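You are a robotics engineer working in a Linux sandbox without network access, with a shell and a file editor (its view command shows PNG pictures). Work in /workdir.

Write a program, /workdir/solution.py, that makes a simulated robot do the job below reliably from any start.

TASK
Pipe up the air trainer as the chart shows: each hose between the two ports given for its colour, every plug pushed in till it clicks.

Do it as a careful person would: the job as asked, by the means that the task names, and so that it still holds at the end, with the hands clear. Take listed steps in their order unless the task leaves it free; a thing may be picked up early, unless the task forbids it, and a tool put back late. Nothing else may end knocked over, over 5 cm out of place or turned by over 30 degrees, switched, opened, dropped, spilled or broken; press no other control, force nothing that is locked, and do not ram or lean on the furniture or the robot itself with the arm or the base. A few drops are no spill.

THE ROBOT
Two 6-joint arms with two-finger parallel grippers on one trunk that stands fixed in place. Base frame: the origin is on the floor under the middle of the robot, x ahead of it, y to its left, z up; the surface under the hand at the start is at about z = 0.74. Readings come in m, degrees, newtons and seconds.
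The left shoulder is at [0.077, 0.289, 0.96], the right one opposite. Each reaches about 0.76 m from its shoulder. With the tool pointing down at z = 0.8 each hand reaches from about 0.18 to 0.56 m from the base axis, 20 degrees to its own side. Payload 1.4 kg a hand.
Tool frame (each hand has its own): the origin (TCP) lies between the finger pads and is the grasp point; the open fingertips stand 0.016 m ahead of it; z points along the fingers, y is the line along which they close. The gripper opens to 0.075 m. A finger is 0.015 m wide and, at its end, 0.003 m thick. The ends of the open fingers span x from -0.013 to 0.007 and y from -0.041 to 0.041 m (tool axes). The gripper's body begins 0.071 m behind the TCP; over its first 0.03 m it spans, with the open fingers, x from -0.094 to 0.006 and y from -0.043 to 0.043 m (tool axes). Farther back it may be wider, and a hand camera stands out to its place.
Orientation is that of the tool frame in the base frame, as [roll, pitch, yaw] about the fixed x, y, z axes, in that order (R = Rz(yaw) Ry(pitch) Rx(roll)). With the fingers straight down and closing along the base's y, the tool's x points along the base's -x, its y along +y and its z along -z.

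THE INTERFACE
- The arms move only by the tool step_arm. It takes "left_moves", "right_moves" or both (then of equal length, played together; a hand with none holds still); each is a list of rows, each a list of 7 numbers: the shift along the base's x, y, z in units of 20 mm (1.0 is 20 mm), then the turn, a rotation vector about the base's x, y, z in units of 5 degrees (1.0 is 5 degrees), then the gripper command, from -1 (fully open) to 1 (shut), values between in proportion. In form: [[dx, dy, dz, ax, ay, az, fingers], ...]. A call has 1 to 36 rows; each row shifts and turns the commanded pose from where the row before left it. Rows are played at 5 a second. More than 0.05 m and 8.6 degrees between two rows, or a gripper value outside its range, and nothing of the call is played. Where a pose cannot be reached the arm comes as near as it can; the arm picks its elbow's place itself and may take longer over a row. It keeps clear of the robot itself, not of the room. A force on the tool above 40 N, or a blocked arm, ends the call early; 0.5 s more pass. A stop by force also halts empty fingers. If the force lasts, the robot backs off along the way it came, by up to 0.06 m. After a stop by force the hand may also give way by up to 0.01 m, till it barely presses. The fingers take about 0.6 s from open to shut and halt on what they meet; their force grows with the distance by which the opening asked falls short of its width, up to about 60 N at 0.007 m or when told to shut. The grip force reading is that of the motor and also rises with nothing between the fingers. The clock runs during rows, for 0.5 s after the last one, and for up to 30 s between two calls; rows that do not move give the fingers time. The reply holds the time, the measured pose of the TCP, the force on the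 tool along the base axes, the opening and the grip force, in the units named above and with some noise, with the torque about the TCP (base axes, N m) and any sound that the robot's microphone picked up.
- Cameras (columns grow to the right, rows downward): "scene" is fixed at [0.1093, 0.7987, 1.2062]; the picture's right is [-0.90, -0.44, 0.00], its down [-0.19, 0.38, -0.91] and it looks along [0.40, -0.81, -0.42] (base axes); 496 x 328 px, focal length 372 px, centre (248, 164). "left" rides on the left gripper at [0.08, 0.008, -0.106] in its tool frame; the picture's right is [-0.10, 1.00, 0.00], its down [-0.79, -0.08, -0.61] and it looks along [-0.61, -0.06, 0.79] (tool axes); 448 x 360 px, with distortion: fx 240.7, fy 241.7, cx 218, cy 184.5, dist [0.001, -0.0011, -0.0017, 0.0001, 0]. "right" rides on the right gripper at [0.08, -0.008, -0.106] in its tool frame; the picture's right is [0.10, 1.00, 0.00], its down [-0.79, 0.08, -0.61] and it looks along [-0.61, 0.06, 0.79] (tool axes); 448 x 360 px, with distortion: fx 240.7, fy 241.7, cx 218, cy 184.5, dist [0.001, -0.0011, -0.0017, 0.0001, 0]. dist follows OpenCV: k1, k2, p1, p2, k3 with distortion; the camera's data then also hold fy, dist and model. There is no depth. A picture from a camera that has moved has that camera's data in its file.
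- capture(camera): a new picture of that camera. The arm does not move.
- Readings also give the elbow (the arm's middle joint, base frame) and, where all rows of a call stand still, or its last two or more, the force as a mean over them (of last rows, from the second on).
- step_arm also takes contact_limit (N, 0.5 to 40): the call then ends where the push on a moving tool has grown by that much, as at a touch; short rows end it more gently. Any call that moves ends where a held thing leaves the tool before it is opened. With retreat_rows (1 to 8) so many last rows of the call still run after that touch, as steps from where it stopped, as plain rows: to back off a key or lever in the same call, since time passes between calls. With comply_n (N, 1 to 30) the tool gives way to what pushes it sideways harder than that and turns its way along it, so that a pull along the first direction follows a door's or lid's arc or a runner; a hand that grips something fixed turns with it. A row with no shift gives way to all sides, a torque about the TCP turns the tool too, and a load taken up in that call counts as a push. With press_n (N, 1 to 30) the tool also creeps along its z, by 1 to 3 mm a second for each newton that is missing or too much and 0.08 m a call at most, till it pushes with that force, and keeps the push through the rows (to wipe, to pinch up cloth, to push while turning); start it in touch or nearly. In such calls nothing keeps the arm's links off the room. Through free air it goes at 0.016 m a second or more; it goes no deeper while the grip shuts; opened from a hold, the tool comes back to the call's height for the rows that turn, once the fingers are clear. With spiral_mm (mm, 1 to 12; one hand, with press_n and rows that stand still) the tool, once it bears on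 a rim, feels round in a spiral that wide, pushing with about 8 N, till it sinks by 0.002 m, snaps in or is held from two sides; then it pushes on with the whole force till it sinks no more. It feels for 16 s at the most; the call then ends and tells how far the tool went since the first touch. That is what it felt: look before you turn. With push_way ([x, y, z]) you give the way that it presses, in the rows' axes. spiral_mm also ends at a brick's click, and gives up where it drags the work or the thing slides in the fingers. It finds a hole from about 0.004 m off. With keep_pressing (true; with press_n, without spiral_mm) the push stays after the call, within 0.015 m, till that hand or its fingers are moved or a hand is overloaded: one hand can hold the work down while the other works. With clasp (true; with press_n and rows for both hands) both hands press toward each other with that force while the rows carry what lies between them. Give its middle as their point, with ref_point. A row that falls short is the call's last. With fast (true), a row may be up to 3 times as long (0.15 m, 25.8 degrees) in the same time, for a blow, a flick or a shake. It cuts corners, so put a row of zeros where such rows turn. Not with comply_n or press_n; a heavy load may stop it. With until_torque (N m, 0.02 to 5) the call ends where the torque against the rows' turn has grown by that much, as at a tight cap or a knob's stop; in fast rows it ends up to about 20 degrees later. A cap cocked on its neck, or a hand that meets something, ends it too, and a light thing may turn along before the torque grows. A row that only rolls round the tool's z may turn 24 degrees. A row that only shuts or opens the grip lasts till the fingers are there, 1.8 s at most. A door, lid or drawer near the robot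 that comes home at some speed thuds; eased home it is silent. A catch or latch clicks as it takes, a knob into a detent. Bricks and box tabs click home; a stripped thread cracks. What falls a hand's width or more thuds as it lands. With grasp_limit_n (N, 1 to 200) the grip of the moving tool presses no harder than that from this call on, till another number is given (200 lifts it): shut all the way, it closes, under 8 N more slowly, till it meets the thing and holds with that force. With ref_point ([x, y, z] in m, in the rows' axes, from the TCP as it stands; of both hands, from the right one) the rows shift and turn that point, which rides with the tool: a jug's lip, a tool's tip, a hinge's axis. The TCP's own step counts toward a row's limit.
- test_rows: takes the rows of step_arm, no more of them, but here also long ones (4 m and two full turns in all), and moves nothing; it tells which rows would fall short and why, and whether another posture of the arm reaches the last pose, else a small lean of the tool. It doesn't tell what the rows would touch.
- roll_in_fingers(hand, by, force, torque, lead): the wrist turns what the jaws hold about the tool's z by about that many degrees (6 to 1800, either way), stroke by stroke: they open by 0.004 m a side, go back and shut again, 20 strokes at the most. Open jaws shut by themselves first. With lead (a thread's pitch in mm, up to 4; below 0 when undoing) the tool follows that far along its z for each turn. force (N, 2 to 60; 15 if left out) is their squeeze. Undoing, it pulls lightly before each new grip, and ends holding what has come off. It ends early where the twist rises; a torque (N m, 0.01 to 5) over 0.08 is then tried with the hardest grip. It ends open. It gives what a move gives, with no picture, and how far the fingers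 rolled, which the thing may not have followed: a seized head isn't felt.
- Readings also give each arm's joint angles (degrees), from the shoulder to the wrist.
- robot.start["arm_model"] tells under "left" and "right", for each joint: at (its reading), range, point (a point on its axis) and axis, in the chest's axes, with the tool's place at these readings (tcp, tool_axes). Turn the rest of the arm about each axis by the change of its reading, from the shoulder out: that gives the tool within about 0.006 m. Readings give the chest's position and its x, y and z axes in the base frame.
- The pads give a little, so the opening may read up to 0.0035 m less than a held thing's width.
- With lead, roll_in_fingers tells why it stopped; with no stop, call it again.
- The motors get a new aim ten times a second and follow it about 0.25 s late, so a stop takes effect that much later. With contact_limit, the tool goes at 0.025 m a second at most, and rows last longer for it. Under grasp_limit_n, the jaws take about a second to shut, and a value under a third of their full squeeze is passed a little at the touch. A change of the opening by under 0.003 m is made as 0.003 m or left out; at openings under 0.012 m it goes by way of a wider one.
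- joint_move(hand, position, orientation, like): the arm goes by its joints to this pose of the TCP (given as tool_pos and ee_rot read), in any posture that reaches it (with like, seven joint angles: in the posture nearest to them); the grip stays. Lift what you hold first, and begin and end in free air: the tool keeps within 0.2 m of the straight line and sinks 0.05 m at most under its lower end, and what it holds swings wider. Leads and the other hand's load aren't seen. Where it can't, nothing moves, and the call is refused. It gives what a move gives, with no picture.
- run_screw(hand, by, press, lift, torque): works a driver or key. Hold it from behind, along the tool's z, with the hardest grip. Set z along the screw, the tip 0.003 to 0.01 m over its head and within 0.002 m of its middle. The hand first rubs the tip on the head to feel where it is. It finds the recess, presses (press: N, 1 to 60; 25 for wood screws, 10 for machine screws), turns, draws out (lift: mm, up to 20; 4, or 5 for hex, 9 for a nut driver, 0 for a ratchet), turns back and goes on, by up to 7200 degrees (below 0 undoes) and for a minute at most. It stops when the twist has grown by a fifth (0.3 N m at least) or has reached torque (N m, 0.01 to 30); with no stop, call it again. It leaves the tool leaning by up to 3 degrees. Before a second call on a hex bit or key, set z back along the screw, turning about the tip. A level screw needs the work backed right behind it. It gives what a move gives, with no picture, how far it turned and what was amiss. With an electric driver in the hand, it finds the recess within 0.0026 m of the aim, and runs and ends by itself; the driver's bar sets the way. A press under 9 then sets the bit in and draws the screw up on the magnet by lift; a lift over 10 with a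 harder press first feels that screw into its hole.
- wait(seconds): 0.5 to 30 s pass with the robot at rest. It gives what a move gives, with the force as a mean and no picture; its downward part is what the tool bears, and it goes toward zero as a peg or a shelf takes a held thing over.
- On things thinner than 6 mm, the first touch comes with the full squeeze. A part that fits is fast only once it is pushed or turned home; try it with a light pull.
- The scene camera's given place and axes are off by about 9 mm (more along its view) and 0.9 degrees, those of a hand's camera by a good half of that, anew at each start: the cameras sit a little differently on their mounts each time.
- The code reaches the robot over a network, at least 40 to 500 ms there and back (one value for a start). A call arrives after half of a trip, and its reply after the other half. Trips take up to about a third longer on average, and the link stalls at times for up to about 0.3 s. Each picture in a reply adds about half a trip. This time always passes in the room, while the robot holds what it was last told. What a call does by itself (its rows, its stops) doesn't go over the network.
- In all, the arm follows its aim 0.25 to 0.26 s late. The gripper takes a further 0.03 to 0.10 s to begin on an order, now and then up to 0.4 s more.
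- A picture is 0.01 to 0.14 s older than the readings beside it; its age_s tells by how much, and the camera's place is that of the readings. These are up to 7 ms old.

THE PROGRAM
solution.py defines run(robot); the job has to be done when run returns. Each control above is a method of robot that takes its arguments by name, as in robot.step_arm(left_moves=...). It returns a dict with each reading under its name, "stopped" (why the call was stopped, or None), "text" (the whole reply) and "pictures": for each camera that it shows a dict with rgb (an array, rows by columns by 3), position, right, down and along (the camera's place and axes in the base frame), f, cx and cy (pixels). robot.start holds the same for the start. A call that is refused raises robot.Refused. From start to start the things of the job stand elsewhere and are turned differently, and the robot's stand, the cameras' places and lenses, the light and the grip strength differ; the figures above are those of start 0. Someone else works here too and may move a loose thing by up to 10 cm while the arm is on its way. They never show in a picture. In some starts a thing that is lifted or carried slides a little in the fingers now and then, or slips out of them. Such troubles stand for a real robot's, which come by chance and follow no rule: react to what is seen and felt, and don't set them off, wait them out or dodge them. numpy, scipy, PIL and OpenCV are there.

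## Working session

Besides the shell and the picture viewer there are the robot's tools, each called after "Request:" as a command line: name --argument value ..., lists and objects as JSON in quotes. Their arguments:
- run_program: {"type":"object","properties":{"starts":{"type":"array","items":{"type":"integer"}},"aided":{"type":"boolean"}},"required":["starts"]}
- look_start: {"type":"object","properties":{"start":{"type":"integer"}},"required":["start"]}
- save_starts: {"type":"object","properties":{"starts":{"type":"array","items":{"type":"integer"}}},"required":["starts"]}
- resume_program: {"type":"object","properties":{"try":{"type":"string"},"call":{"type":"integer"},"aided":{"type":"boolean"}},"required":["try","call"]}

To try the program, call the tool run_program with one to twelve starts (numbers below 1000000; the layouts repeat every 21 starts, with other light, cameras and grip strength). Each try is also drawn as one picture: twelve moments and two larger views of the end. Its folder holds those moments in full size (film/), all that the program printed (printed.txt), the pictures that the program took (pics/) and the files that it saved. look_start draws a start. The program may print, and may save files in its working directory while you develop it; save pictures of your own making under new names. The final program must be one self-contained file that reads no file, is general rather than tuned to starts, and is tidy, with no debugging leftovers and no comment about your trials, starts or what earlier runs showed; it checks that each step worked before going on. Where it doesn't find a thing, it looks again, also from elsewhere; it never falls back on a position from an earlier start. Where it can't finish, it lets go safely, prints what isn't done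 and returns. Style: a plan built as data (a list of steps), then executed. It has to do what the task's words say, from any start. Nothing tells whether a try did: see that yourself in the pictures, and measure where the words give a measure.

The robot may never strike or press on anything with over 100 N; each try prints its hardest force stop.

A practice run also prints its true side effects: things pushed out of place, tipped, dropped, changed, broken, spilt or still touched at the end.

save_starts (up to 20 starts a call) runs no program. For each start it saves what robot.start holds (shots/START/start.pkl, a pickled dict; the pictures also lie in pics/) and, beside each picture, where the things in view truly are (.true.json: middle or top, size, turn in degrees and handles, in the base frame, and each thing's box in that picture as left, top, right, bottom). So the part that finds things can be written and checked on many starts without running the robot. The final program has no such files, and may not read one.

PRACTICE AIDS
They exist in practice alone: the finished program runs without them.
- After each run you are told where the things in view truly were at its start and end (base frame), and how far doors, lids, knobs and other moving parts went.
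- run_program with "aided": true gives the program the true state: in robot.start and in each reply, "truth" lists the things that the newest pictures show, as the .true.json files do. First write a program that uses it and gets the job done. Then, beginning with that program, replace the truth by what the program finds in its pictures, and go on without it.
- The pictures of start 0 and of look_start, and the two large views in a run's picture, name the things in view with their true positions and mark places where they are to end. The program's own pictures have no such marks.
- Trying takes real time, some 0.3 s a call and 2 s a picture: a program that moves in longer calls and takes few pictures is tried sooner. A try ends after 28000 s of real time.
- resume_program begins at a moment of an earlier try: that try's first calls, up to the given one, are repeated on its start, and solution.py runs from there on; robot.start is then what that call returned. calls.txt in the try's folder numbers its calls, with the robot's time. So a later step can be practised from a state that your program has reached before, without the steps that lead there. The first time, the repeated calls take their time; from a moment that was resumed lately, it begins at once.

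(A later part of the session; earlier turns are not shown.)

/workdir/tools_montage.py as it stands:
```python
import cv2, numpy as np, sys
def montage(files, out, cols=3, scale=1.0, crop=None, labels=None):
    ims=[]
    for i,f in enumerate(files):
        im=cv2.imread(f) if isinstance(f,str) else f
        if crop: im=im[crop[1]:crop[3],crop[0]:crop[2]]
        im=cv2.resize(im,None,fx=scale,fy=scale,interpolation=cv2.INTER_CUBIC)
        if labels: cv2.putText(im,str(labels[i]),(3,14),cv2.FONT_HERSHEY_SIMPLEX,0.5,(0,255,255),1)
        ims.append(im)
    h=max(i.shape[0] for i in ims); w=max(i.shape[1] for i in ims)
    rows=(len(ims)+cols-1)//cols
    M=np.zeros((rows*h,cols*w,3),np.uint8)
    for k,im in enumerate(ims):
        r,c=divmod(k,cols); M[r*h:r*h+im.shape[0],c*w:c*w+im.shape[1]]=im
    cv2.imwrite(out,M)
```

```bash
cd /workdir; cat src/a_geom.py src/b_arm.py src/c_view.py
```

```text
from collections import namedtuple

import cv2
import numpy as np
from scipy.spatial.transform import Rotation

UP = np.array([0.0, 0.0, 1.0])


# ---------------------------------------------------------------- geometry

def rotv(v):
    return Rotation.from_rotvec(v).as_matrix()


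def logr(R):
    return Rotation.from_matrix(R).as_rotvec()


def norm(v):
    return np.linalg.norm(v, axis=-1)


def unit(v):
    v = np.asarray(v, float)
    return v / norm(v)[..., None]


def dot(a, b):
    return (a * b).sum(-1)


def wrap(a):
    return (a + np.pi) % (2 * np.pi) - np.pi


def heading(deg):
    """Level unit vector at that azimuth."""
    a = np.radians(deg)
    return np.stack([np.cos(a), np.sin(a), np.zeros_like(a)], -1)


def azimuth(v):
    return np.degrees(np.arctan2(v[..., 1], v[..., 0]))


def tool(az, lean):
    """Tool axes with the fingers leaning from straight down toward the azimuth az (degrees)."""
    return rotv(UP * np.radians(az)) @ rotv([0, -np.radians(lean), 0]) @ np.diag([-1.0, 1.0, -1.0])


class Pose:
    """A rigid frame: origin p and axes R."""

    def __init__(self, p, R):
        self.p, self.R = np.asarray(p, float), np.asarray(R, float)

    def __call__(self, points):
        return np.asarray(points) @ self.R.T + self.p

    def __mul__(self, other):
        return Pose(self(other.p), self.R @ other.R)

    def __add__(self, shift):
        return Pose(self.p + shift, self.R)

    def inv(self):
        return Pose(-self.R.T @ self.p, self.R.T)

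    def nudged(self, step):
        """Shifted by step[:3] and turned by step[3:] in its own axes."""
        return self * Pose(step[:3], rotv(step[3:]))

    def offset_to(self, other):
        """The step that nudges this frame onto the other."""
        return np.r_[self.R.T @ (other.p - self.p), logr(self.R.T @ other.R)]


class Arm:
    """Kinematics of one arm, from the model that the robot gives at the start."""

    def __init__(self, start, side):
        model, used = start["arm_model"][side], [0, 1, 3, 4, 5, 6]
        chest = np.array(start["chest position"])
        self.home, self.limits = (np.radians(np.array(model[k])[used]) for k in ("at", "range"))
        self.points, self.axes = np.array(model["point"])[used] + chest, unit(np.array(model["axis"])[used])
        self.tool = Pose(model["tcp"] + chest, Rotation.from_matrix(np.array(model["tool_axes"]).T).as_matrix())
        P, A = self.points, self.axes
        wrist = P[4] + A[4] * dot(P[5] - P[4], A[4])
        self.wrist, self.base = self.tool.inv()(wrist), np.r_[P[0, :2], P[1, 2]]
        flat = [complex(dot(b - a, np.cross(A[1], UP)), b[2] - a[2])
                for a, b in zip([self.base, *P[1:4]], [*P[1:4], wrist])]
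        self.shoulder, self.links = flat[0], np.abs(flat[1:])
        self.zero = self._angles(self.tool)[0]
        self.sign = np.array([np.sign(wrap(self._angles(self.forward(self.home + 0.05 * e))[0] - self.zero) @ e)
                              for e in np.eye(6)])

    def _frames(self, q):
        frames = [Pose(np.zeros(3), np.eye(3))]
        for point, R in zip(self.points, rotv(self.axes * (q - self.home)[:, None])):
            frames.append(frames[-1] * Pose(point - R @ point, R))
        return frames

    def forward(self, q):
        return self._frames(q)[-1] * self.tool

    def jacobian(self, q):
        frames = self._frames(q)
        tcp = frames[-1](self.tool.p)
        return np.array([np.r_[np.cross(f.R @ a, tcp - f(p)), f.R @ a]
                         for f, p, a in zip(frames, self.points, self.axes)]).T

    def _angles(self, pose):
        wrist = pose(self.wrist) - self.base
        out = heading(azimuth(wrist))
        z = pose.R[:, 2]
        yaw, pitch = np.arcsin(np.clip(dot(z, np.cross(UP, out)), -1, 1)), np.arctan2(z[2], dot(z, out))
        a, b, c = self.links
        v = dot(wrist, out) + 1j * wrist[2] - self.shoulder - c * np.exp(1j * pitch)
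        upper = np.angle(v) + np.arccos(np.clip((a * a + abs(v) ** 2 - b * b) / (2 * a * abs(v)), -1, 1))
        fore = np.angle(v - a * np.exp(1j * upper))
        across = out * np.sin(pitch) - UP * np.cos(pitch)
        roll = np.arctan2(dot(np.cross(across, pose.R[:, 0]), z), dot(across, pose.R[:, 0]))
        return np.array([np.radians(azimuth(wrist)), upper, fore - upper, pitch - fore, yaw, roll]), a + b - abs(v)

    def inverse(self, pose):
        """Joint angles for a tool pose, and the least room left: degrees to a limit, or mm to full stretch."""
        angles, spare = self._angles(pose)
        middle = self.limits.mean(1)
        q = middle + wrap(self.home + self.sign * (angles - self.zero) - middle)
        return q, min(np.degrees(np.abs(self.limits - middle[:, None])[:, 0] - np.abs(q - middle)).min(), spare * 1000)


# ---------------------------------------------------------------- pictures

class View:
    """A white-balanced picture from a hand's camera, with its lens."""

    def __init__(self, picture, gap):
        rgb = picture["rgb"].astype(np.float32)
        upper = rgb[:len(rgb) // 2].reshape(-1, 3)
        grey = upper[(upper.mean(1) > 60) & (upper.max(1) < 245) & (np.ptp(upper, axis=1) < 0.45 * upper.mean(1))]
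        self.rgb = rgb * np.float32(145 / np.median(grey, axis=0) if len(grey) > 500 else 1)
        self.size = np.array(rgb.shape[1::-1])
        self.focal = np.array([picture["f"], picture.get("fy", picture["f"])])
        self.centre = np.array([picture["cx"], picture["cy"]])
        self.dist = picture.get("dist", [0] * 5)
        axes = np.array([picture["right"], picture["down"], picture["along"]]).T
        self.stated = Pose(picture["position"], Rotation.from_matrix(axes).as_matrix())
        self.gap = gap

    def _bend(self, xy):
        k1, k2, p1, p2, k3 = self.dist
        x, y = xy[..., 0], xy[..., 1]
        r = x * x + y * y
        radial = r * (k1 + r * (k2 + r * k3))
        return np.stack([x * radial + 2 * p1 * x * y + p2 * (r + 2 * x * x),
                         y * radial + 2 * p2 * x * y + p1 * (r + 2 * y * y)], -1)

    def pixels(self, points):
        """Where points given in the camera's frame show."""
        xy = points[..., :2] / np.maximum(points[..., 2:], 0.005)
        return (xy + self._bend(np.clip(xy, -1.5, 1.5))) * self.focal + self.centre

    def rays(self, uv):
        xy = (np.asarray(uv, float) - self.centre) / self.focal
        return np.concatenate([xy - self._bend(xy), np.ones_like(xy[..., :1])], -1)

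    def shows(self, uv, margin=3):
        """Whether these pixels lie in the picture and not behind the hand's own fingers."""
        x, y = np.moveaxis((uv - self.centre) / self.focal, -1, 0)
        aside = np.abs(x) - self.gap * 3.4
        hidden = (y > -0.15) & (aside < 0.08 + 0.75 * (y + 0.15)) & ((aside > -0.06) | (y > 0.4))
        return np.all((uv > margin) & (uv < self.size - 1 - margin), -1) & ~hidden


def sample(image, uv):
    """The image's values at a two-dimensional array of pixel positions."""
    uv = np.float32(uv)
    return cv2.remap(image, uv[..., 0], uv[..., 1], cv2.INTER_LINEAR)


def box(x0, x1, y0, y1):
    return np.array([[x0, y0], [x1, y0], [x1, y1], [x0, y1]], float)


def disc(x, y, radius, sides=16):
    return heading(np.arange(sides) * 360 / sides)[:, :2] * radius + [x, y]


class Shape:
    """A thing made of upright prisms, whose pose in a camera's frame is found from its outlines.

    A part is (outline, bottom, top in mm, its value in the feature image, whether its edges are looked for).
    """

    def __init__(self, parts, background):
        self.planes, self.bounds, edges = [], [], []
        for index, (outline, z0, z1, _, wanted) in enumerate(parts):
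            low, high = (np.c_[outline, np.full(len(outline), z)] / 1000 for z in (z0, z1))
            sides = unit(np.cross(np.roll(low, -1, 0) - low, UP))
            self.planes.append(np.r_[np.c_[sides, dot(sides, low)], [[0, 0, 1, z1 / 1000], [0, 0, -1, -z0 / 1000]]])
            self.bounds.append([low.min(0), high.max(0)])
            for i in range(len(outline) if wanted else 0):
                for a, b, face in ((low[i - 1], low[i], -UP), (high[i - 1], high[i], UP), (low[i], high[i], sides[i])):
                    n = round(norm(b - a) / (0.0015 if len(outline) > 4 else 0.004))
                    edges += [np.r_[a + (b - a) * (k + 0.5) / n, unit(b - a), sides[i - 1], face, index]
                              for k in range(n)]
        edges = np.array(edges)
        self.points, self.along, self.face1, self.face2 = np.split(edges[:, :12], 4, 1)
        self.part = edges[:, 12].astype(int)
        self.values = np.array([part[3] for part in parts] + [background], float)

    def first_hit(self, origin, rays):
        """Index of the part that each ray meets first, -1 for none."""
        best, hit = np.full(len(rays), np.inf), np.full(len(rays), -1)
        for index, planes in enumerate(self.planes):
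            slope = rays @ planes[:, :3].T + 1e-12
            t = (planes[:, 3] - planes[:, :3] @ origin) / slope
            enter, leave = np.where(slope < 0, t, 0).max(1), np.where(slope > 0, t, np.inf).min(1)
            nearer = (enter < leave) & (enter < best)
            best[nearer], hit[nearer] = enter[nearer], index
        return hit

    def outline(self, view, pose):
        """Visible outline points, their pixels, their outward normals there and the step in value across them."""
        eye, local = pose.inv().p, pose(self.points)
        uv = view.pixels(local)
        rim = dot(self.face1, self.points - eye) * dot(self.face2, self.points - eye) < 0
        keep = np.flatnonzero(rim & (local[:, 2] > 0.03) & view.shows(uv))
        points, uv = self.points[keep], uv[keep]
        normal = unit(view.pixels(pose(points + 1e-4 * self.along[keep])) - uv)[:, ::-1] * [1, -1]
        outward = view.pixels(pose(points + 1e-4 * (self.face1 + self.face2)[keep])) - uv
        normal *= np.sign(dot(normal, outward))[:, None]
        inner, outer = (self.first_hit(eye, view.rays(uv + normal * d) @ pose.R) for d in (-0.7, 1.5))
        step = self.values[outer] - self.values[inner]
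        good = (inner == self.part[keep]) & (norm(step) > 50)
        return points[good], uv[good], normal[good], unit(step[good])

    def search(self, view, image, pose, reach):
        """The few poses, turned about the camera by up to reach pixels, that best lay the outlines on edges."""
        _, uv, normal, step = (a[::2] for a in self.outline(view, pose))
        if len(uv) < 20:
            return []
        smooth = cv2.GaussianBlur(image, (0, 0), 2.0)
        slopes = np.dstack([cv2.Sobel(smooth, cv2.CV_32F, *d) / 8 for d in ((1, 0), (0, 1))])
        slopes /= 6 + norm(slopes)[..., None]
        wanted = np.c_[step * normal[:, :1], step * normal[:, 1:]]
        turns = np.arange(-reach, reach + 1, 3) / view.focal[0]
        grid = np.array([[a, b, c] for a in turns for b in turns for c in np.radians([-5, -2.5, 0, 2.5, 5])])
        score = dot(sample(slopes, view.pixels(view.rays(uv) @ rotv(-grid))), wanted).sum(1)
        found = []
        for _ in range(3):
            best = grid[score.argmax()]
            found.append(Pose(np.zeros(3), rotv(best)) * pose)
            score[norm((grid - best)[:, :2]) < 0.04] = -np.inf
        return found

    def refine(self, view, image, pose, spread, reaches=(8, 6, 4, 3, 2, 2)):
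        """Pulls the outlines onto the image's edges; spread tells how far each of the six freedoms may be off."""
        prior, stiffness = pose, np.diag(1 / np.square(spread))
        for reach in reaches:
            points, uv, normal, step = self.outline(view, pose)
            if len(points) < 12:
                return Fit(pose, 0.0, 0, np.diag(np.square(spread)))
            t = np.arange(-reach - 1.5, reach + 1.6, 0.5)
            profile = dot(np.atleast_3d(sample(image, uv[:, None] + normal[:, None] * t[:, None])), step[:, None])
            slope, t = profile[:, 4:] - profile[:, :-4], t[2:-2]
            peaks = (slope[:, 1:-1] >= slope[:, :-2]) & (slope[:, 1:-1] > slope[:, 2:])
            worth = peaks * np.tanh(slope[:, 1:-1] / 45) * np.exp(-0.5 * (t[1:-1] / reach) ** 2)
            k = worth.argmax(1) + 1
            a, b, c = (slope[np.arange(len(k)), k + d] for d in (-1, 0, 1))
            offset = t[k] + 0.25 * np.clip((c - a) / np.maximum(2 * b - a - c, 1e-6), -1, 1)
            weight = np.where(worth.max(1) > 0.2, np.tanh(b / 45), 0)
            J = np.array([dot(view.pixels(pose.nudged(e * 1e-5)(points)) - uv, normal) / 1e-5 for e in np.eye(6)]).T
            move = np.zeros(6)
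            for _ in range(5):
                w = weight / (1 + ((offset - J @ move) / (0.3 * reach)) ** 2) ** 2
                information = J.T * w @ J + stiffness
                move = np.linalg.solve(information, J.T * w @ offset - stiffness @ prior.offset_to(pose))
            pose = pose.nudged(move)
        fits = (np.abs(offset - J @ move) < 1) & (weight > 0.3)
        return Fit(pose, fits.mean(), int(fits.sum()), np.linalg.inv(information))


Fit = namedtuple("Fit", "pose share count covariance")
```

```bash
cd /workdir; cat src/d_board.py src/e_plug.py
```

```text
# ---------------------------------------------------------------- the trainer

# Its own frame: the origin is on the table under the plate's middle, x points to the rear, y to the supply.
PORTS = {name: np.array([x, y, 62]) / 1000 for name, (x, y) in {
    "supply A": (45, 170), "supply B": (-45, 170), "button IN": (-55, 85), "button OUT": (-55, -5),
    "cylinder IN": (-55, -85), "main valve PILOT": (50, 20), "main valve IN": (50, -35),
    "main valve OUT": (50, -90)}.items()}
BUTTON = np.array([-55, 40, 62]) / 1000


def contrasts(rgb):
    """Brightness, blueness and greenness."""
    return np.float32(rgb) @ np.float32([[0.33, 0.33, 0.33], [-0.7, -0.3, 1.0], [-0.7, 1.0, -0.3]]).T


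def trainer_shape():
    black, dark, grey, metal, white = contrasts(np.outer([27, 60, 140, 172, 240], np.ones(3)))
    navy, collar, teal, copper = contrasts([(15, 35, 120), (45, 95, 205), (45, 190, 150), (190, 100, 50)])
    parts = [(box(-100, 100, -225, 225), 0, 18, metal, False),
             (box(-69, -41, -176, -101.5), 24, 50, metal, False),
             (box(-71.5, -38.5, -189.7, -175.5), 18, 51.5, black, True),
             (box(43, 57, -132, -110.5), 31, 45, copper, False),
             (disc(-55, 40, 14.5), 51.5, 60.5, grey, False), (disc(-55, 40, 10), 60.5, 61.8, teal, True),
             (disc(0, 170, 14), 51.5, 58.4, dark, False), (disc(0, 170, 13.2), 58.4, 58.5, white, True)]
    parts += [(box(x - 3.3, x + 3.3, -225, 225), 18, 18.05, dark, True) for x in (-50, 0, 50)]
    for block in ([-77.5, 77.5, 150.4, 189.6], [-73.5, -36.5, -23.5, 103.5],
                  [31.5, 68.5, -110.5, 40.5], [-73.5, -36.5, -101.5, -68.5]):
        parts += [(box(*np.add(block, [-4, 4, -4, 4])), 18, 25.2, navy, True), (box(*block), 25.2, 51.5, black, True)]
    for x, y, z in np.array(list(PORTS.values())) * 1000:
        parts += [(disc(x, y, 7.8, 8), 51.5, z - 4, dark, False), (disc(x, y, 7.6), z - 4, z, collar, True)]
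    return Shape(parts, grey)


TRAINER = trainer_shape()


def fit_trainer(view, guesses, reach):
    """The trainer's pose in the camera's frame, sought near the guesses; None if it does not show well."""
    image = cv2.GaussianBlur(contrasts(view.rgb), (0, 0), 0.6)
    fits = [TRAINER.refine(view, image, pose, [0.03] * 3 + [0.08] * 3)
            for guess in guesses for pose in TRAINER.search(view, image, guess, reach)]
    return max((fit for fit in fits if fit.share > 0.6 and fit.count > 90),
               key=lambda fit: fit.share * fit.count ** 0.5, default=None)


# ---------------------------------------------------------------- the plugs

# A plug's own frame: the origin is at its tip, z runs toward the hose; lying down, x points up.
STEM, SLEEVE_FROM, SLEEVE_TO, PLUG_LENGTH, PLUG_RADIUS = 0.015, 0.022, 0.042, 0.050, 0.007
PLUG = Shape([(disc(0, 0, 7), 15, 22, [0], False), (disc(0, 0, 7), 22, 42, [100], True),
              (disc(0, 0, 3), 42, 50, [100], False)], [0])
HUES = {"red": (3, 105), "yellow": (50, 125), "green": (134, 72), "blue": (-142, 95), "teal": (165, 95)}


def tint(rgb, colour):
    """How much of that colour each pixel has: about 1 on a plug's sleeve, 0 on anything else."""
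    hue, strength = HUES[colour]
    chroma = rgb @ np.float32([[0.816, -0.408, -0.408], [0, 0.707, -0.707], [0, 0, 0]]).T @ rotv(UP * np.radians(hue))
    return np.float32(np.clip((chroma[..., 0] - 2 * np.maximum(np.abs(chroma[..., 1]) - 5, 0)) / strength, 0, 1.5))


def lying(tip, az):
    """The frame of a level plug whose hose leaves toward that azimuth."""
    return Pose(tip, np.c_[UP, np.cross(heading(az), UP), heading(az)])


def lying_plugs(view, camera, colour, height):
    """Poses of the plugs of that colour whose axes lie level at about that height."""
    cell = 0.0015
    image = tint(view.rgb, colour)
    x, y = np.meshgrid(*(np.arange(-0.4, 0.4, cell) + camera.p[i] for i in (0, 1)))
    ground = np.dstack([x, y, np.full_like(x, height)])
    local = camera.inv()(ground)
    flat = np.clip(2 * sample(image, view.pixels(local)) - 0.4, 0, 1) * (norm(local) < 2 * (camera.p[2] - height))
    blobs = cv2.GaussianBlur(flat, (0, 0), 0.004 / cell)
    peaks = (blobs == cv2.dilate(blobs, np.ones((13, 13)))) & (blobs > 0.55)
    # (along, across, weight): coloured sleeve and hose, nothing coloured beside them or on the metal end
    marks = np.array([(s, w, 1 / 9) for s in (-7, 0, 7) for w in (-4, 0, 4)] + [(s, 0, 1 / 8) for s in (13, 17)]
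                     + [(s, w, -1 / 8) for s in (-7, 0, 7) for w in (-11, 11)] + [(15, w, -1 / 8) for w in (-7, 7)]
                     + [(s, w, -1 / 8) for s in (-14, -18) for w in (-3, 0, 3)])
    turns = np.arange(0, 360, 6.0)
    offsets = (marks[:, :1] * heading(turns)[:, None] + marks[:, 1:2] * heading(turns + 90)[:, None]) / 1000
    found = []
    for row, column in np.argwhere(peaks):
        score = sample(flat, offsets[..., :2] / cell + [column, row]) @ marks[:, 2]
        az = turns[score.argmax()]
        if score.max() < 0.55:
            continue
        guess = lying(ground[row, column] - heading(az) * (SLEEVE_FROM + SLEEVE_TO) / 2, az)
        fit = PLUG.refine(view, cv2.GaussianBlur(image, (0, 0), 0.6) * 150, camera.inv() * guess,
                          [0.001, 0.01, 0.01, 0.3, 0.02, 0.001], (4, 3, 2, 2))
        if fit.share > 0.65 and fit.count > 18:
            found.append(camera * fit.pose)
    return found


def sleeve_start(view, plug, colour):
    """How far along its axis a plug lies from this pose in the camera's frame; None if no such plug shows."""
    side = unit(plug.inv().p * [1, 1, 0])
    along = np.arange(-0.014, 0.014, 0.00025)
    points = (side * PLUG_RADIUS + np.outer(along + SLEEVE_FROM, UP)
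              + np.array([-0.002, 0, 0.002])[:, None, None] * np.cross(UP, side))
    profile = sample(tint(view.rgb, colour), view.pixels(plug(points))).mean(0)
    profile = np.minimum(profile, np.percentile(profile, 85))
    rise = np.convolve(np.pad(profile, 12, "edge"), np.r_[np.ones(12), 0, -np.ones(12)] / 12, "valid")
    return along[rise.argmax()] if rise.max() > 0.15 else None


def fingertip(view, near):
    """Pixel of the dark fingertip near this one, if it stands against a plain, light ground."""
    x, y = np.round(near).astype(int) - 22
    patch = cv2.resize(view.rgb[y:y + 45, x:x + 45].max(2), None, fx=4, fy=4, interpolation=cv2.INTER_CUBIC)
    dark, light = np.percentile(patch[-20:], 8), np.median(patch[:80])
    labels = cv2.connectedComponents(np.uint8(patch < (dark + light) / 2))[1]
    finger = labels == np.bincount(labels[-1], minlength=2)[1:].argmax() + 1
    rows, columns = np.nonzero(finger)
    if light < dark + 40 or not len(rows) or not 8 < rows.min() < 150:
        return None
    top = rows.min()
    if not (10 < finger[top + 10].sum() < 45 and finger[top + 28].sum() < 75):
        return None
    return (np.array([columns[rows < top + 12].mean(), top]) + 0.5) / 4 - 0.5 + [x, y]
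```

```bash
cd /workdir; cat src/f_rig.py
```

```text
# ---------------------------------------------------------------- the robot

TIP = np.array([0.005, 0, 0.016])  # the fingertips' corner that the hand's camera sees, in the tool frame
JOINT_STIFFNESS = np.array([300, 300, 300, 10, 10, 10])
WIDE = 0.075


class Trouble(Exception):
    """A step did not work out."""


class Hand:
    """One arm with its gripper and camera."""

    def __init__(self, start, side, slot):
        self.side, self.arm, self.slot = side, Arm(start, side), slot
        self.outward = 1 if side == "left" else -1
        self.note(start)
        self.aim, self.asked = self.read, self.gap
        self.mount = self.read.inv() * View(start["pictures"][side], self.gap).stated
        self.anchor = self.arm.jacobian(self.arm.inverse(Pose(self.arm.base + [0.3, 0, -0.1], tool(0, 0)))[0])[:3]

    def note(self, reply):
        turn = Rotation.from_euler("xyz", reply[self.side + "_ee_rot"], degrees=True)
        self.read = Pose(reply[self.side + "_tool_pos"], turn.as_matrix())
        self.gap = reply[self.side + "_opening"]

    def radial(self, point):
        return azimuth(point - self.arm.base)


class Rig:
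    """Moves the hands to true poses, learning from its pictures how far the readings are off.

    The estimate holds the trainer's place and turn, then for each hand its joints' offsets, a shift of
    the whole arm and the error of the camera's mount.
    """

    def __init__(self, robot):
        self.robot = robot
        self.hands = [Hand(robot.start, side, 4 + 15 * i) for i, side in enumerate(("left", "right"))]
        per_hand = np.r_[np.radians([0.4] * 3 + [3] * 3), [0.004] * 6, np.radians([0.4] * 3)]
        self.estimate = np.r_[0.53, 0, 0.74, 0, np.zeros(30)]
        self.covariance = np.diag(np.r_[0.1, 0.1, 0.01, 0.3, per_hand, per_hand] ** 2)

    def board(self, estimate=None):
        x = self.estimate if estimate is None else estimate
        return Pose(x[:3], rotv(UP * x[3]))

    def true(self, hand, read=None, estimate=None):
        """Where the tool truly is at this reading."""
        x = (self.estimate if estimate is None else estimate)[hand.slot:]
        return hand.arm.forward(hand.arm.inverse(read or hand.read)[0] + x[:6]) + (x[6:9] - hand.anchor @ x[:6])

    def mount(self, hand, estimate=None):
        return hand.mount.nudged((self.estimate if estimate is None else estimate)[hand.slot + 9:hand.slot + 15])

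    def joints(self, hand, pose):
        """The joint readings at which the tool truly has this pose, and the room left there."""
        x = self.estimate[hand.slot:]
        q, room = hand.arm.inverse(pose + (hand.anchor @ x[:6] - x[6:9]))
        q = q - x[:6]
        return q, min(room, np.degrees(min((q - hand.arm.limits[:, 0]).min(), (hand.arm.limits[:, 1] - q).min())))

    def learn(self, misfit, noise):
        """Kalman update that drives misfit(estimate) toward zero; a misfit far beyond belief is left out."""
        now = misfit(self.estimate)
        H = np.array([(misfit(self.estimate + 1e-5 * e) - now) / 1e-5 for e in np.eye(len(self.estimate))]).T
        weight = np.linalg.inv(H @ self.covariance @ H.T + noise)
        if now @ weight @ now > 60:
            return False
        gain = self.covariance @ H.T @ weight
        self.estimate = self.estimate - gain @ now
        self.covariance = self.covariance - gain @ H @ self.covariance
        return True

    def capture(self, hand):
        view = View(self.robot.capture(camera=hand.side)["pictures"][hand.side], hand.gap)
        view.read = view.stated * hand.mount.inv()
        view.camera = self.true(hand, view.read) * self.mount(hand)
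        view.trainer = None
        return view

    def sight(self, hand, view, fit):
        """Learns from the trainer's pose in a picture."""
        def misfit(x):
            return fit.pose.offset_to((self.true(hand, view.read, x) * self.mount(hand, x)).inv() * self.board(x))
        drift = np.zeros(len(self.estimate))
        drift[hand.slot + 3:hand.slot + 9] = [0.002] * 3 + [0.0007] * 3
        self.covariance += np.diag(drift ** 2)
        if self.learn(misfit, 9 * fit.covariance + np.diag(np.r_[[0.0003] * 3, [0.002] * 3] ** 2)):
            view.camera, view.trainer = self.true(hand, view.read) * self.mount(hand), fit.pose

    def look(self, hand):
        view = self.capture(hand)
        fit = fit_trainer(view, [view.camera.inv() * self.board()], 36)
        if fit:
            self.sight(hand, view, fit)
        return view

    def play(self, hand, aims, gap=None, **options):
        """Commands these poses, one a row; gives the last reply."""
        hand.asked = hand.asked if gap is None else gap
        for first in range(0, len(aims), 36):
            poses = [hand.aim] + aims[first:first + 36]
            rows = [np.r_[(b.p - a.p) / 0.02, np.degrees(logr(b.R @ a.R.T)) / 5, 1 - 2 * hand.asked / WIDE].tolist()
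                    for a, b in zip(poses, poses[1:])]
            reply = self.robot.step_arm(**{hand.side + "_moves": rows}, **options)
            for each in self.hands:
                each.note(reply)
            hand.aim = poses[-1]
            if reply["stopped"] or "out of reach" in reply["text"]:
                way = unit(poses[-1].p - poses[0].p + 1e-9)
                on_line = poses[-1] + way * dot(hand.read.p - poses[-1].p, way)
                hand.aim = on_line if "row's line" in reply["text"] else hand.read
                reply["stopped"] = reply["stopped"] or "out of reach"
                break
        return reply

    def between(self, hand, aim, q, pace):
        """Commanded poses along the joints' straight way from an aim to these joint readings."""
        begin = hand.arm.inverse(aim)[0]
        fine = [hand.arm.forward(begin + (q - begin) * t) for t in np.linspace(0, 1, 13)]
        steps = np.array([a.offset_to(b) for a, b in zip(fine, fine[1:])])
        count = int(12 * max(norm(steps[:, :3]).max() / 0.045, norm(steps[:, 3:]).max() / np.radians(8)) / pace) + 1
        return [hand.arm.forward(begin + (q - begin) * (k + 1) / count) for k in range(count)]

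    def go(self, hand, *poses, gap=None, pace=1.0, rest=1):
        """Moves through these true poses."""
        aims = [hand.aim]
        for pose in poses:
            q, room = self.joints(hand, pose)
            if room < 0:
                raise Trouble("a pose is out of reach")
            aims += self.between(hand, aims[-1], q, pace)
        if self.play(hand, aims[1:] + aims[-1:] * rest, gap)["stopped"]:
            raise Trouble("the arm was stopped on its way")

    def adjust(self, hand, pose, tolerance=0.001):
        """Takes up what the soft joints leave between the tool and a true pose close by."""
        for _ in range(3):
            now = self.true(hand)
            shift, turn = pose.p - now.p, logr(pose.R @ now.R.T)
            if norm(shift) < tolerance and norm(turn) < 0.015:
                return
            count = int(max(norm(shift) / 0.012, norm(turn) / 0.07)) + 1
            aims = [Pose(hand.aim.p + shift * t, rotv(turn * t) @ hand.aim.R) for t in np.arange(1, count + 1) / count]
            if self.play(hand, aims + aims[-1:])["stopped"]:
                raise Trouble("the arm was stopped while it was lining up")

    def grip(self, hand, gap):
        self.play(hand, [hand.aim] * 2, gap)

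    def loaded(self, hand, aim, force):
        """The command under which the soft joints, held at the aim, press straight down with this force."""
        q = hand.arm.inverse(aim)[0]
        return hand.arm.forward(q - force * hand.arm.jacobian(q)[2] / JOINT_STIFFNESS)

    def raised(self, hand, pose, height):
        """A pose above this one, leaning no more differently than the arm needs."""
        for turn in (0, 6, -6, 12, -12, 20, -20, 30, -30, 45):
            high = Pose(np.r_[pose.p[:2], max(pose.p[2], height)], pose.R @ rotv([0, -np.radians(turn), 0]))
            if self.joints(hand, high)[1] > 4:
                return high
        return Pose(np.r_[pose.p[:2], max(pose.p[2], height)], tool(hand.radial(pose.p), 30))


def hand_points(gap):
    """Spheres (centre in the tool frame, radius) that outline the fingers, the palm and the camera."""
    spheres = [(0.08, 0, -0.106, 0.018)] + [(0.08 - 0.07 * t, 0, -0.106 - 0.02 * t, 0.005) for t in (0.3, 0.5, 0.7)]
    for t in np.linspace(0, 1, 11):
        for x, z in ((0.004, 0.016 - 0.087 * t), (-0.093 * t - 0.001, 0.016 - 0.071 * t)):
            spheres += [(x, s * (gap / 2 + w), z, 0) for s in (-1, 1) for w in (0, 0.003 + 0.028 * t ** 1.3)]
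    spheres += [(x, y, z, 0) for x in (0.006, -0.094) for y in np.linspace(-0.05, 0.05, 9) for z in (-0.075, -0.1)]
    return np.array(spheres)[:, :3], np.array(spheres)[:, 3]
```

```bash
cd /workdir; cat src/g_job.py; cat dev/debug.py dev/lib.py
```

```text
# ---------------------------------------------------------------- the job

# The chart. Of each hose's two ports, the first is the one that is plugged first.
CHART = {"red": ("button OUT", "main valve PILOT"), "blue": ("main valve IN", "supply A"),
         "yellow": ("cylinder IN", "main valve OUT"), "green": ("button IN", "supply B")}
GRASP_LEAN = -30  # the flattest that the fingers can take a lying plug from its hose end
GRASP_GAP = 0.030
HOVER = 0.045  # of the fingertips over a lying plug, for a last look
TRAVEL = 0.19  # height over the table for moves across it

Grasp = namedtuple("Grasp", "merit hand plug lean turn")


def hose_length(colour):
    """Between its plugs: the ports' distance and the two bends."""
    return norm(np.subtract(*(PORTS[port] for port in CHART[colour]))) + 0.17


class Job:
    def __init__(self, robot):
        self.rig = Rig(robot)
        self.hands = self.rig.hands
        self.seated = {}
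        self.loose = {colour: [] for colour in CHART}

    @property
    def table(self):
        return self.rig.estimate[2]

    def port(self, name):
        return self.rig.board()(PORTS[name])

    # ------------------------------------------------------------ room to move

    def clearance(self, pose, gap, apart=None):
        """Least distance from a hand at this pose to the trainer and the plugs, but for the plug apart."""
        points, radii = hand_points(gap)
        points = pose(points)
        boxes = np.array(TRAINER.bounds + [PORTS[port] + [[-0.008, -0.008, 0], [0.008, 0.008, 0.05]]
                                           for port in self.seated])
        local = self.rig.board().inv()(points)[:, None]
        distance = norm(np.maximum(np.maximum(boxes[:, 0] - local, local - boxes[:, 1]), 0)).min(1)
        for plug in sum(self.loose.values(), []):
            if plug is not apart:
                beads = plug(np.outer(np.linspace(0.005, 0.04, 6), UP))
                distance = np.minimum(distance, norm(points[:, None] - beads).min(1) - PLUG_RADIUS)
        return (distance - radii).min()

    def travel(self, hand, pose, gap=None, height=TRAVEL):
        """Up, across and down to a true pose; the other hand makes way first."""
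        other = self.hands[1 - self.hands.index(hand)]
        if other.asked > 0 and other.read.p[1] * other.outward < 0.3 and norm(other.read.p - pose.p) < 0.6:
            self.park(other)
        self.cross(hand, pose, gap, height)

    def cross(self, hand, pose, gap, height):
        rig, now = self.rig, self.rig.true(hand)
        ends = [rig.raised(hand, end, self.table + height) for end in (now, pose)]
        lift = now + UP * min(0.03, ends[0].p[2] - now.p[2])
        way = [lift] * bool(rig.joints(hand, lift)[1] > 0 and lift.p[2] > now.p[2] + 0.01) + ends
        rig.go(hand, *way, *[pose] * bool(ends[1].p[2] > pose.p[2]), gap=gap)

    def park(self, hand):
        spot = hand.arm.base + [0.2, 0.17 * hand.outward, 0]
        self.cross(hand, Pose(np.r_[spot[:2], self.table + 0.24], tool(hand.radial(spot), 10)), 0.02, TRAVEL)

    # ------------------------------------------------------------ looking

    def look(self, hand):
        """A picture, which also renews what is known of the loose plugs in it."""
        view = self.rig.look(hand)
        for colour, known in self.loose.items():
            found = [plug for plug in lying_plugs(view, view.camera, colour, self.table + PLUG_RADIUS)
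                     if self.on_table(view, plug)]
            self.loose[colour] = found + [
                plug for plug in known if all(norm(plug.p - new.p) > 0.02 for new in found)
                and not view.shows(view.pixels(view.camera.inv()(plug([[0, 0, 0], [0, 0, 0.06]]))), 15).all()]
        return view

    def on_table(self, view, plug):
        """Tells a plug on the table from the trainer's coloured parts, the plugs in it and the chart."""
        board = self.rig.board().inv()
        eye, middle = board(view.camera.p), board(plug([0, 0, 0.032]))
        way = unit(middle - eye)
        sleeves = np.array([PORTS[port] + UP * z - eye for port in self.seated for z in (0.01, 0.025, 0.04)] + [UP])
        return (middle[0] < 0.11 and TRAINER.first_hit(eye, way[None])[0] < 0
                and norm(np.cross(sleeves, way)).min() > 0.012)

    def viewpoint(self, hand, spot, height=0.2):
        """A pose from which the hand's camera has this spot of the table in the clear part of its picture."""
        az = hand.radial(spot)
        poses = [Pose(np.r_[spot[:2], self.table + height] - heading(az) * back, tool(az, lean))
                 for back, lean in ((0, 0), (0.02, 5), (0.04, 12), (0.07, 20), (0.11, 28), (0.15, 35))]
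        return next((pose for pose in poses if self.rig.joints(hand, pose)[1] > 4), None)

    def search(self, colour, hint=None):
        """Looks over the table, nearest first, till the hose's free plugs are found."""
        wanted = 2 - list(self.seated.values()).count(colour)
        board = self.rig.board()
        spots = [board([x, y, 0]) for x, y in ((-0.2, 0), (-0.2, 0.2), (-0.2, -0.2), (-0.12, 0.36), (-0.12, -0.36),
                                               (0.02, 0.33), (0.02, -0.33), (-0.08, 0.5), (-0.08, -0.5))]
        if hint is not None:
            spots = [hint] + sorted(spots, key=lambda spot: norm(spot - hint))
        for spot in spots:
            if len(self.loose[colour]) >= wanted:
                return
            hand = min(self.hands, key=lambda hand: norm(spot - hand.arm.base) + 0.3 * norm(spot - hand.read.p))
            pose = self.viewpoint(hand, spot)
            if pose:
                self.travel(hand, pose, 0.004)
                self.look(hand)
        if not self.loose[colour]:
            raise Trouble(f"no free {colour} plug is to be seen")

    def find_trainer(self):
        rig = self.rig
        for shift in (0.05, -0.05, 0.15, -0.15):
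            hand = self.hands[shift < 0]
            spot = np.array([0.46, shift, self.table + 0.22])
            self.travel(hand, Pose(spot, tool(hand.radial(spot) / 2, 22)), 0.004)
            view = rig.capture(hand)
            blobs, _, stats, centres = cv2.connectedComponentsWithStats(np.uint8(tint(view.rgb, "teal") > 0.45))
            guesses = []
            for index in np.argsort(-stats[1:, 4])[:3] + 1:
                ray = view.camera.R @ view.rays(centres[index])
                button = view.camera.p + ray * (self.table + BUTTON[2] - view.camera.p[2]) / ray[2]
                turns = rotv(np.outer(np.radians([0, -12, 12, -24, 24]), UP))
                guesses += [view.camera.inv() * Pose(button - R @ BUTTON, R) for R in turns if 0.25 < button[0] < 0.7]
            fit = fit_trainer(view, guesses, 12)
            if fit and fit.share > 0.75 and fit.count > 400:
                seen = view.camera * fit.pose
                rig.estimate[[0, 1, 3]] = *seen.p[:2], np.radians(azimuth(seen.R[:, 0]))
                rig.sight(hand, view, fit)
                if view.trainer:
                    return
        raise Trouble("the trainer is not to be seen")

    def calibrate(self, side):
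        """Finds the open fingertips in the hand's own picture, over the bare table before the trainer."""
        rig, hand = self.rig, self.hands[side == "right"]
        for y in (0.1, 0.16, 0.04, 0.25):
            spot = np.array([0.3, y * hand.outward, self.table + 0.13])
            self.travel(hand, Pose(spot, tool(hand.radial(spot), -20)), WIDE)
            view = self.look(hand)
            tips = TIP + np.outer([-1, 1], [0, hand.gap / 2 + 0.0015, 0])
            seen = [fingertip(view, near) for near in view.pixels(rig.mount(hand).inv()(tips))]
            if all(tip is not None for tip in seen) and rig.learn(
                    lambda x: (view.pixels(rig.mount(hand, x).inv()(tips)) - seen).ravel(), np.eye(4) * 0.4 ** 2):
                break
        else:
            raise Trouble(f"the {side} fingertips are not to be seen")
        for x, y, lean in ((-0.06, 0.13, 15), (-0.08, 0.3, 10)):
            spot = rig.board()([x, y * hand.outward, 0.2])
            self.travel(hand, Pose(spot, tool(hand.radial(spot), lean)), 0.004)
            self.look(hand)

    # ------------------------------------------------------------ taking and laying down

    def grasp_pose(self, plug, lean, turn):
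        """The fingertips on the table astride the sleeve; turn is 0 or 180, for a hand turned end for end."""
        az = azimuth(plug.R[:, 2])
        R = tool(az + turn, lean)
        along = 0.032 + (0.0002 * lean - 0.004) * np.cos(np.radians(turn))
        tips = np.r_[plug.p[:2], self.table - 0.006 * min(0, np.sin(np.radians(lean)))] + heading(az) * along
        return Pose(tips - R @ TIP, R)

    def rate(self, hand, plug, lean, turn, apart=None):
        """A grasp with its merit, which is above zero where the hand reaches it and has room."""
        pose = self.grasp_pose(plug, lean, turn)
        room = min(self.rig.joints(hand, pose + UP * z)[1] for z in (0, HOVER))
        merit = min(room - 2, 12) / 12
        if merit > 0:
            merit = min(merit, (self.clearance(pose, GRASP_GAP, apart or plug) - 0.001) / 0.012)
        return Grasp(merit, hand, plug, lean, turn)

    def take(self, grasp, colour):
        """Grips a lying plug; gives its pose in the tool frame."""
        rig, hand, plug = self.rig, grasp.hand, grasp.plug
        self.travel(hand, self.grasp_pose(plug, grasp.lean, grasp.turn) + UP * HOVER, GRASP_GAP)
        self.look(hand)
        plug = min(self.loose[colour], key=lambda new: norm(new.p - plug.p), default=None)
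        if (plug is None or norm(plug.p - grasp.plug.p) > 0.025
                or self.rate(hand, plug, grasp.lean, grasp.turn).merit < -0.15):
            raise Trouble(f"the {colour} plug does not lie as expected")
        pose = self.grasp_pose(plug, grasp.lean, grasp.turn)
        rig.adjust(hand, pose + UP * 0.018, 0.0015)
        self.touch_down(hand, pose)
        self.loose[colour] = [other for other in self.loose[colour] if other is not plug]
        rig.grip(hand, 0)
        now = rig.true(hand)
        az = azimuth(np.cross(now.R[:, 1], UP)) + grasp.turn
        held = self.grasp_pose(lying(np.zeros(3), az), np.degrees(np.arcsin(-now.R[2, 0] * -1)), grasp.turn)
        held = held.inv() * lying(UP * (self.table + PLUG_RADIUS), az)
        if not 0.011 < hand.gap < 0.016:
            raise Trouble(f"the fingers missed the {colour} plug")
        return self.check_hold(hand, rig.capture(hand), held, colour) if grasp.turn == 0 else held

    def touch_down(self, hand, pose):
        """Lowers the hand till the fingertips meet the table, which they should at this pose."""
        for _ in range(3):
            drop = self.rig.true(hand).p[2] - pose.p[2] + 0.008
            count = int(drop / 0.004) + 1
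            self.rig.play(hand, [hand.aim + UP * -drop * (k + 1) / count for k in range(count)], contact_limit=7)
            if self.rig.true(hand).p[2] < pose.p[2] + 0.004:
                return
        raise Trouble("the fingers met something above the table")

    def check_hold(self, hand, view, held, colour):
        """The held plug's pose in the tool frame, put right along its axis by the picture."""
        shift = sleeve_start(view, self.rig.mount(hand).inv() * held, colour) if hand.gap > 0.011 else None
        if shift is None:
            raise Trouble(f"the {colour} plug is not in the fingers")
        return held + held.R[:, 2] * shift

    def let_go(self, hand):
        self.rig.grip(hand, GRASP_GAP)

    def put_down(self, hand, held, spot, colour, height=TRAVEL):
        """Lays the held plug on the table at this pose."""
        pose = spot * held.inv()
        pose = Pose(pose.p, pose.R) if pose.R[2, 2] < 0 else spot.nudged(np.r_[0, 0, 0, 0, 0, np.pi]) * held.inv()
        self.travel(hand, pose + UP * 0.02, height=height)
        if hand.gap < 0.008:
            raise Trouble(f"the {colour} plug slipped out")
        self.touch_down(hand, pose)
        self.let_go(hand)
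        self.loose[colour].append(spot)

    def tether(self, colour):
        """The port that holds the hose's other end, if any."""
        return next((self.port(port) for port, used in self.seated.items() if used == colour), None)

    def spots(self, hands, near, within, apart=None):
        """Places before the trainer where one of these hands can take a plug for plugging in, with their merit."""
        for hand in hands:
            for x in (0.28, 0.31, 0.34):
                for y in np.arange(-0.45, 0.46, 0.04):
                    for az in range(-90, 91, 15):
                        spot = lying([x, y, self.table + PLUG_RADIUS], az)
                        if norm((spot([0, 0, 0.07]) - near)[:2]) < within:
                            merit = self.rate(hand, spot, GRASP_LEAN, 0, apart).merit
                            if merit > 0.3:
                                yield merit, spot

    def fetch(self, colour, hands, port):
        """Moves a plug that none of these hands can take as it lies to where one of them can."""
        grasps = [self.rate(hand, plug, lean, turn) for plug in self.loose[colour] for hand in self.hands
                  for lean in (-15, 0, 10, 20, 30) for turn in (0, 180)]
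        grasps = sorted((g for g in grasps if g.merit > 0), key=lambda g: abs(g.lean - 5) / 150 + g.turn / 900 - g.merit)
        anchor = self.tether(colour)
        within = 0.4 if anchor is None else hose_length(colour) - 0.1
        for grasp in grasps[:8]:
            def cost(option):
                merit, spot = option
                way = (grasp.plug.p if anchor is None else anchor) - spot.p
                return norm(way) + 0.1 * (1 - dot(unit(way), spot.R[:, 2])) - 0.3 * merit
            options = sorted(self.spots(hands, self.port(port) if anchor is None else anchor, within, grasp.plug), key=cost)
            spot = next((spot for _, spot in options
                         if self.rate(grasp.hand, spot, grasp.lean, grasp.turn, grasp.plug).merit > 0.3), None)
            if spot:
                held = self.take(grasp, colour)
                self.put_down(grasp.hand, held, spot, colour, 0.13)
                return
        raise Trouble(f"no way to take the {colour} plug")

    # ------------------------------------------------------------ plugging in

    def upright(self, held, tip, az):
        """The tool pose that holds the plug upright with its tip here."""
        R = tool(az, np.degrees(np.arctan2(-held.R[0, 2], -held.R[2, 2])))
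        return Pose(tip - R @ held.p, R)

    def approaches(self, port):
        """For each hand that can plug this port in with room to spare, its best azimuth."""
        plug = lying(UP * (self.table + PLUG_RADIUS), 0)
        held = self.grasp_pose(plug, GRASP_LEAN, 0).inv() * plug
        best = {}
        for hand in self.hands:
            for az in np.arange(-80.0, 81, 4):
                pose = self.upright(held, self.port(port) - UP * STEM, az)
                q, room = self.rig.joints(hand, pose)
                room = min(room, self.rig.joints(hand, pose + UP * 0.06)[1])
                free = min(self.clearance(pose + UP * z, 0.02) for z in (0.012, 0.03)) if room > 10 else 0
                merit = min(free, 0.016) / 0.016 - abs(np.degrees(q[4]) - 90) / 120
                if free > 0.004 and merit > best.get(hand, (-9,))[0]:
                    best[hand] = merit, az
        if not best:
            raise Trouble(f"no hand has room at {port}")
        return {hand: az for hand, (merit, az) in best.items() if merit > max(best.values())[0] - 0.35}

    def lay_tail(self, hand, held, colour, port, az):
        """Lifts the hose clear and lays its other plug before the trainer, where it can be taken later."""
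        rig, length, target = self.rig, hose_length(colour), self.port(port)
        self.loose[colour] = []
        other = next(name for name in CHART[colour] if name != port)

        def cost(option):
            merit, spot = option
            way = (target - spot.p) * [1, 1, 0]
            return 1 - dot(unit(way), spot.R[:, 2]) + 3 * abs(norm(way) - (length - 0.07)) - merit
        spot = min(self.spots(self.approaches(other), target, length - 0.11), key=cost)[1]
        top = spot.p + UP * (length - 0.02)
        way = [Pose(top - heading(hand.radial(top)) * 0.03, tool(hand.radial(top), 45)),
               self.upright(held, spot([0, 0, 0.06]) + UP * (length - 0.13), az)]
        self.travel(hand, way[0], height=length - 0.02)
        rig.play(hand, [hand.aim] * 4)
        rig.go(hand, way[1], pace=0.4, rest=0)
        return spot

    def line_up(self, hand, held, colour, port, az, offset):
        """Brings the plug's tip to an offset from the port; gives the plug's pose in the hand."""
        view = self.rig.look(hand)
        if not view.trainer:
            raise Trouble(f"{port} is not to be seen")
        held = self.check_hold(hand, view, held, colour)
        self.rig.adjust(hand, self.upright(held, self.port(port) + offset, az))
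        return held

    def tip_offset(self, hand, view, held, port):
        """From the port to the held plug's tip, in the trainer's axes."""
        return view.trainer.inv()(self.rig.mount(hand).inv()(held.p)) - PORTS[port]

    def feel_in(self, hand, height):
        """Rests the tip on the collar and weaves it forward till it drops; tells whether it did."""
        rig, start, level = self.rig, hand.aim + UP * -(height + 0.001), hand.read.p[2] - height
        forward, sideways = start.R[:, 2], start.R[:, 1]
        rig.play(hand, [start, rig.loaded(hand, start, 1)])
        for first in range(0, 48, 12):
            if hand.read.p[2] < level - 0.003:
                return True
            weave = [start + forward * 0.0003 * k + sideways * 0.006 * np.sin(k * np.pi / 2)
                     for k in range(first + 1, first + 13)]
            if rig.play(hand, [rig.loaded(hand, aim, 1) for aim in weave])["stopped"]:
                break
        return hand.read.p[2] < level - 0.003

    def push_home(self, hand, R):
        """Pushes straight down, harder and harder, till the plug clicks; tells whether it did."""
        rig, clicked = self.rig, False
        for force in (5, 10, 15, 20, 24):
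            rest = Pose(hand.read.p - UP * 0.002, R)
            aims = rig.between(hand, hand.aim, hand.arm.inverse(rig.loaded(hand, rest, force))[0], 0.3)
            reply = rig.play(hand, aims + [aims[-1] + R[:, 1] * w for w in (0.004, -0.004, 0)])
            clicked = "snap" in reply["text"]
            if clicked or reply["stopped"]:
                break
        rig.play(hand, rig.between(hand, hand.aim, hand.arm.inverse(Pose(hand.read.p, R))[0], 0.6))
        return clicked

    def insert(self, hand, held, colour, port, az):
        rig, forward = self.rig, heading(az)
        for short in (0.0035, 0.007, 0):
            held = self.line_up(hand, held, colour, port, az, UP * 0.008 - forward * short)
            held = self.line_up(hand, held, colour, port, az, UP * 0.003 - forward * short)
            R = hand.aim.R
            if self.feel_in(hand, (rig.true(hand)(held.p) - self.port(port))[2]):
                view = rig.look(hand)
                if view.trainer and norm(self.tip_offset(hand, view, held, port)[:2]) < 0.006:
                    if self.push_home(hand, R):
                        self.seated[port] = colour
                        self.let_go(hand)
                        now = rig.true(hand)
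                        rig.go(hand, now + (UP * 0.01 - now.R[:, 2] * 0.025), pace=0.5, rest=0)
                        return
            rig.go(hand, self.upright(held, rig.true(hand)(held.p) * [1, 1, 0] + UP * (self.port(port)[2] + 0.02), az), pace=0.4)
        raise Trouble(f"the {colour} plug did not go into {port}")

    def plug_in(self, colour, port):
        ways = self.approaches(port)
        for _ in range(4):
            self.search(colour, self.loose[colour][0].p if self.loose[colour] else None) if not self.loose[colour] else None
            grasp = max((self.rate(hand, plug, GRASP_LEAN, 0) for plug in self.loose[colour] for hand in ways),
                        key=lambda grasp: grasp.merit)
            if grasp.merit > 0:
                break
            self.fetch(colour, ways, port)
        else:
            raise Trouble(f"the {colour} plug cannot be laid ready")
        hand, az = grasp.hand, ways[grasp.hand]
        held = self.take(grasp, colour)
        hover = self.upright(held, self.port(port) + UP * 0.028 - heading(az) * 0.0035, az)
        if self.tether(colour) is None:
            tail = self.lay_tail(hand, held, colour, port, az)
            self.rig.go(hand, hover + UP * 0.05, hover, pace=0.5)
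        else:
            tail = None
            self.travel(hand, hover)
        self.insert(hand, held, colour, port, az)
        if tail:
            self.search(colour, tail([0, 0, 0.03]))

    def recover(self):
        for hand in self.hands:
            if hand.asked == 0:
                self.let_go(hand)

    def finish(self):
        for hand in self.hands:
            self.park(hand)


PLAN = ([("find_trainer",), ("calibrate", "left"), ("calibrate", "right")]
        + [("plug_in", colour, port) for colour, ports in CHART.items() for port in ports]
        + [("finish",)])


def run(robot):
    job = Job(robot)
    for name, *arguments in PLAN:
        for attempt in range(3):
            try:
                getattr(job, name)(*arguments)
                break
            except (Trouble, robot.Refused) as trouble:
                print(name, *arguments, "-", trouble)
                job.recover()


# ---- development wrapper
import pickle, time, traceback, functools
class Spy:
    def __init__(s, robot):
        s.r, s.start, s.Refused = robot, robot.start, robot.Refused
        s.log = [('start', {}, robot.start)]; s.t = robot.start.get('t'); s.truth = robot.start.get('truth') or []; s.t0 = time.time(); s.last=robot.start
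    def __getattr__(s, name):
        def call(**kw):
            r = getattr(s.r, name)(**kw); s.log.append((name, kw, r))
            if 't' in r: s.t = r['t']; s.last=r
            if r.get('truth'): s.truth = r['truth']
            h = [l for l in r['text'].split('\n') if 'heard' in l]
            if h or (r.get('stopped') and 'contact_limit' not in kw) or 'out of reach' in r['text']: say('   !', h, (r.get('stopped') or '')[:110], 'REACH' if 'out of reach' in r['text'] else '')
            if len(s.log) > MAXCALLS: raise KeyboardInterrupt
            return r
        return call
MAXCALLS = 1200
SPY = None
OUT = []
def say(*a):
    OUT.append('%d %.0fs ' % (len(SPY.log) - 1, SPY.t) + ' '.join(str(x) for x in a))
def fmt(x):
    if isinstance(x, Hand): return x.side
    if isinstance(x, Grasp): return 'G(%.2f %s %s lean %d turn %d)' % (x.merit, x.hand.side, fmt(x.plug), x.lean, x.turn)
    if isinstance(x, Pose): return 'P(%.1f %.1f %.1f az%.0f)' % (*(x.p * 1e3), azimuth(x.R[:, 2]))
    if isinstance(x, dict): return '{' + ' '.join(fmt(k) + ':' + fmt(v) for k, v in x.items()) + '}'
    if isinstance(x, np.ndarray) and x.ndim == 1: return str((x * 1e3).round(1).tolist())
    if isinstance(x, np.ndarray): return 'R'
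    if isinstance(x, View): return ''
    if isinstance(x, float): return '%.4g' % x
    if isinstance(x, (list, tuple)): return '[' + ' '.join(fmt(v) for v in x) + ']'
    return str(x)
COL = ['red']
def plugs():
    return ' '.join('<%s tilt %s az %.0f>' % (' '.join('%.0f' % (c * 1e3) for c in t['centre']), t.get('tilt'), (t['yaw'] + 270) % 360 - 180) for t in SPY.truth if t['name'] == COL[0] + ' hose plug')
def trace(cls, name, before=False):
    f = getattr(cls, name, None)
    if f is None: return
    @functools.wraps(f)
    def g(self, *a, **k):
        if name == 'plug_in': COL[0] = a[0]
        if before: say('>', name, *[fmt(x) for x in a])
        try: r = f(self, *a, **k)
        except Trouble as e:
            say('X', name, e, plugs()); raise
        say('<', name, '' if before else fmt(a), '=', fmt(r), plugs())
        return r
    setattr(cls, name, g)
for n in 'plug_in take fetch put_down search insert'.split(): trace(Job, n, True)
for n in 'lay_tail feel_in push_home tip_offset approaches'.split(): trace(Job, n)
_lu = Job.line_up
def line_up(self, hand, held, colour, port, az, offset):
    r = _lu(self, hand, held, colour, port, az, offset)
    say('  line_up held', fmt(r.p), 'tip-port', fmt(self.rig.true(hand)(r.p) - self.port(port)), plugs()); return r
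Job.line_up = line_up
_sight = Rig.sight
def sight(self, hand, view, fit):
    c = view.camera; _sight(self, hand, view, fit); d = c.offset_to(view.camera); e = view.camera.offset_to(self.board() * fit.pose.inv())
    say('  sight', hand.side, '%.2f %d' % (fit.share, fit.count), 'ok' if view.trainer else 'REJECTED', fmt(d[:3]), np.degrees(d[3:]).round(1), 'left', fmt(e[:3]), np.degrees(e[3:]).round(1))
Rig.sight = sight
_play = Rig.play
def play(self, hand, aims, gap=None, **o):
    r = _play(self, hand, aims, gap, **o)
    import inspect
    caller = inspect.stack()[1].function
    if caller in ('push_home', 'feel_in', 'touch_down'): say('    ', caller, fmt(self.true(hand).p), 'F', r[hand.side + '_contact_force'], plugs())
    return r
Rig.play = play
_run = run
def run(robot):
    global SPY
    SPY = Spy(robot)
    try:
        _run(SPY)
    except KeyboardInterrupt:
        say('call limit')
    except Exception:
        say(traceback.format_exc())
    finally:
        say('real %.0f' % (time.time() - SPY.t0))
        open('trace.txt', 'w').write('\n'.join(OUT) + '\n')
        pickle.dump(SPY.log, open('log.pkl', 'wb'))
        print(OUT[-2][-400:]); print(OUT[-1])
import sys,glob,pickle,json,time,os
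os.chdir('/workdir'); sys.path.insert(0,'/workdir')
from tools_montage import montage
def load_src(ns,upto='z'):
    for f in sorted(glob.glob('src/*.py')):
        if os.path.basename(f)[0]<=upto: exec(compile(open(f).read(),f,'exec'),ns)
def log_pics(path):
    """(name, hand, picture, last reading, truth)"""
    L=pickle.load(open(path,'rb')); last=L[0][2]; out=[]
    for i,(n,kw,r) in enumerate(L):
        if 'left_tool_pos' in r: last=r
        for h,p in r.get('pictures',{}).items():
            if h!='scene': out.append((path.split('/')[1]+'_%d%s'%(i,h[0]),h,p,last,r.get('truth')))
    return out
```

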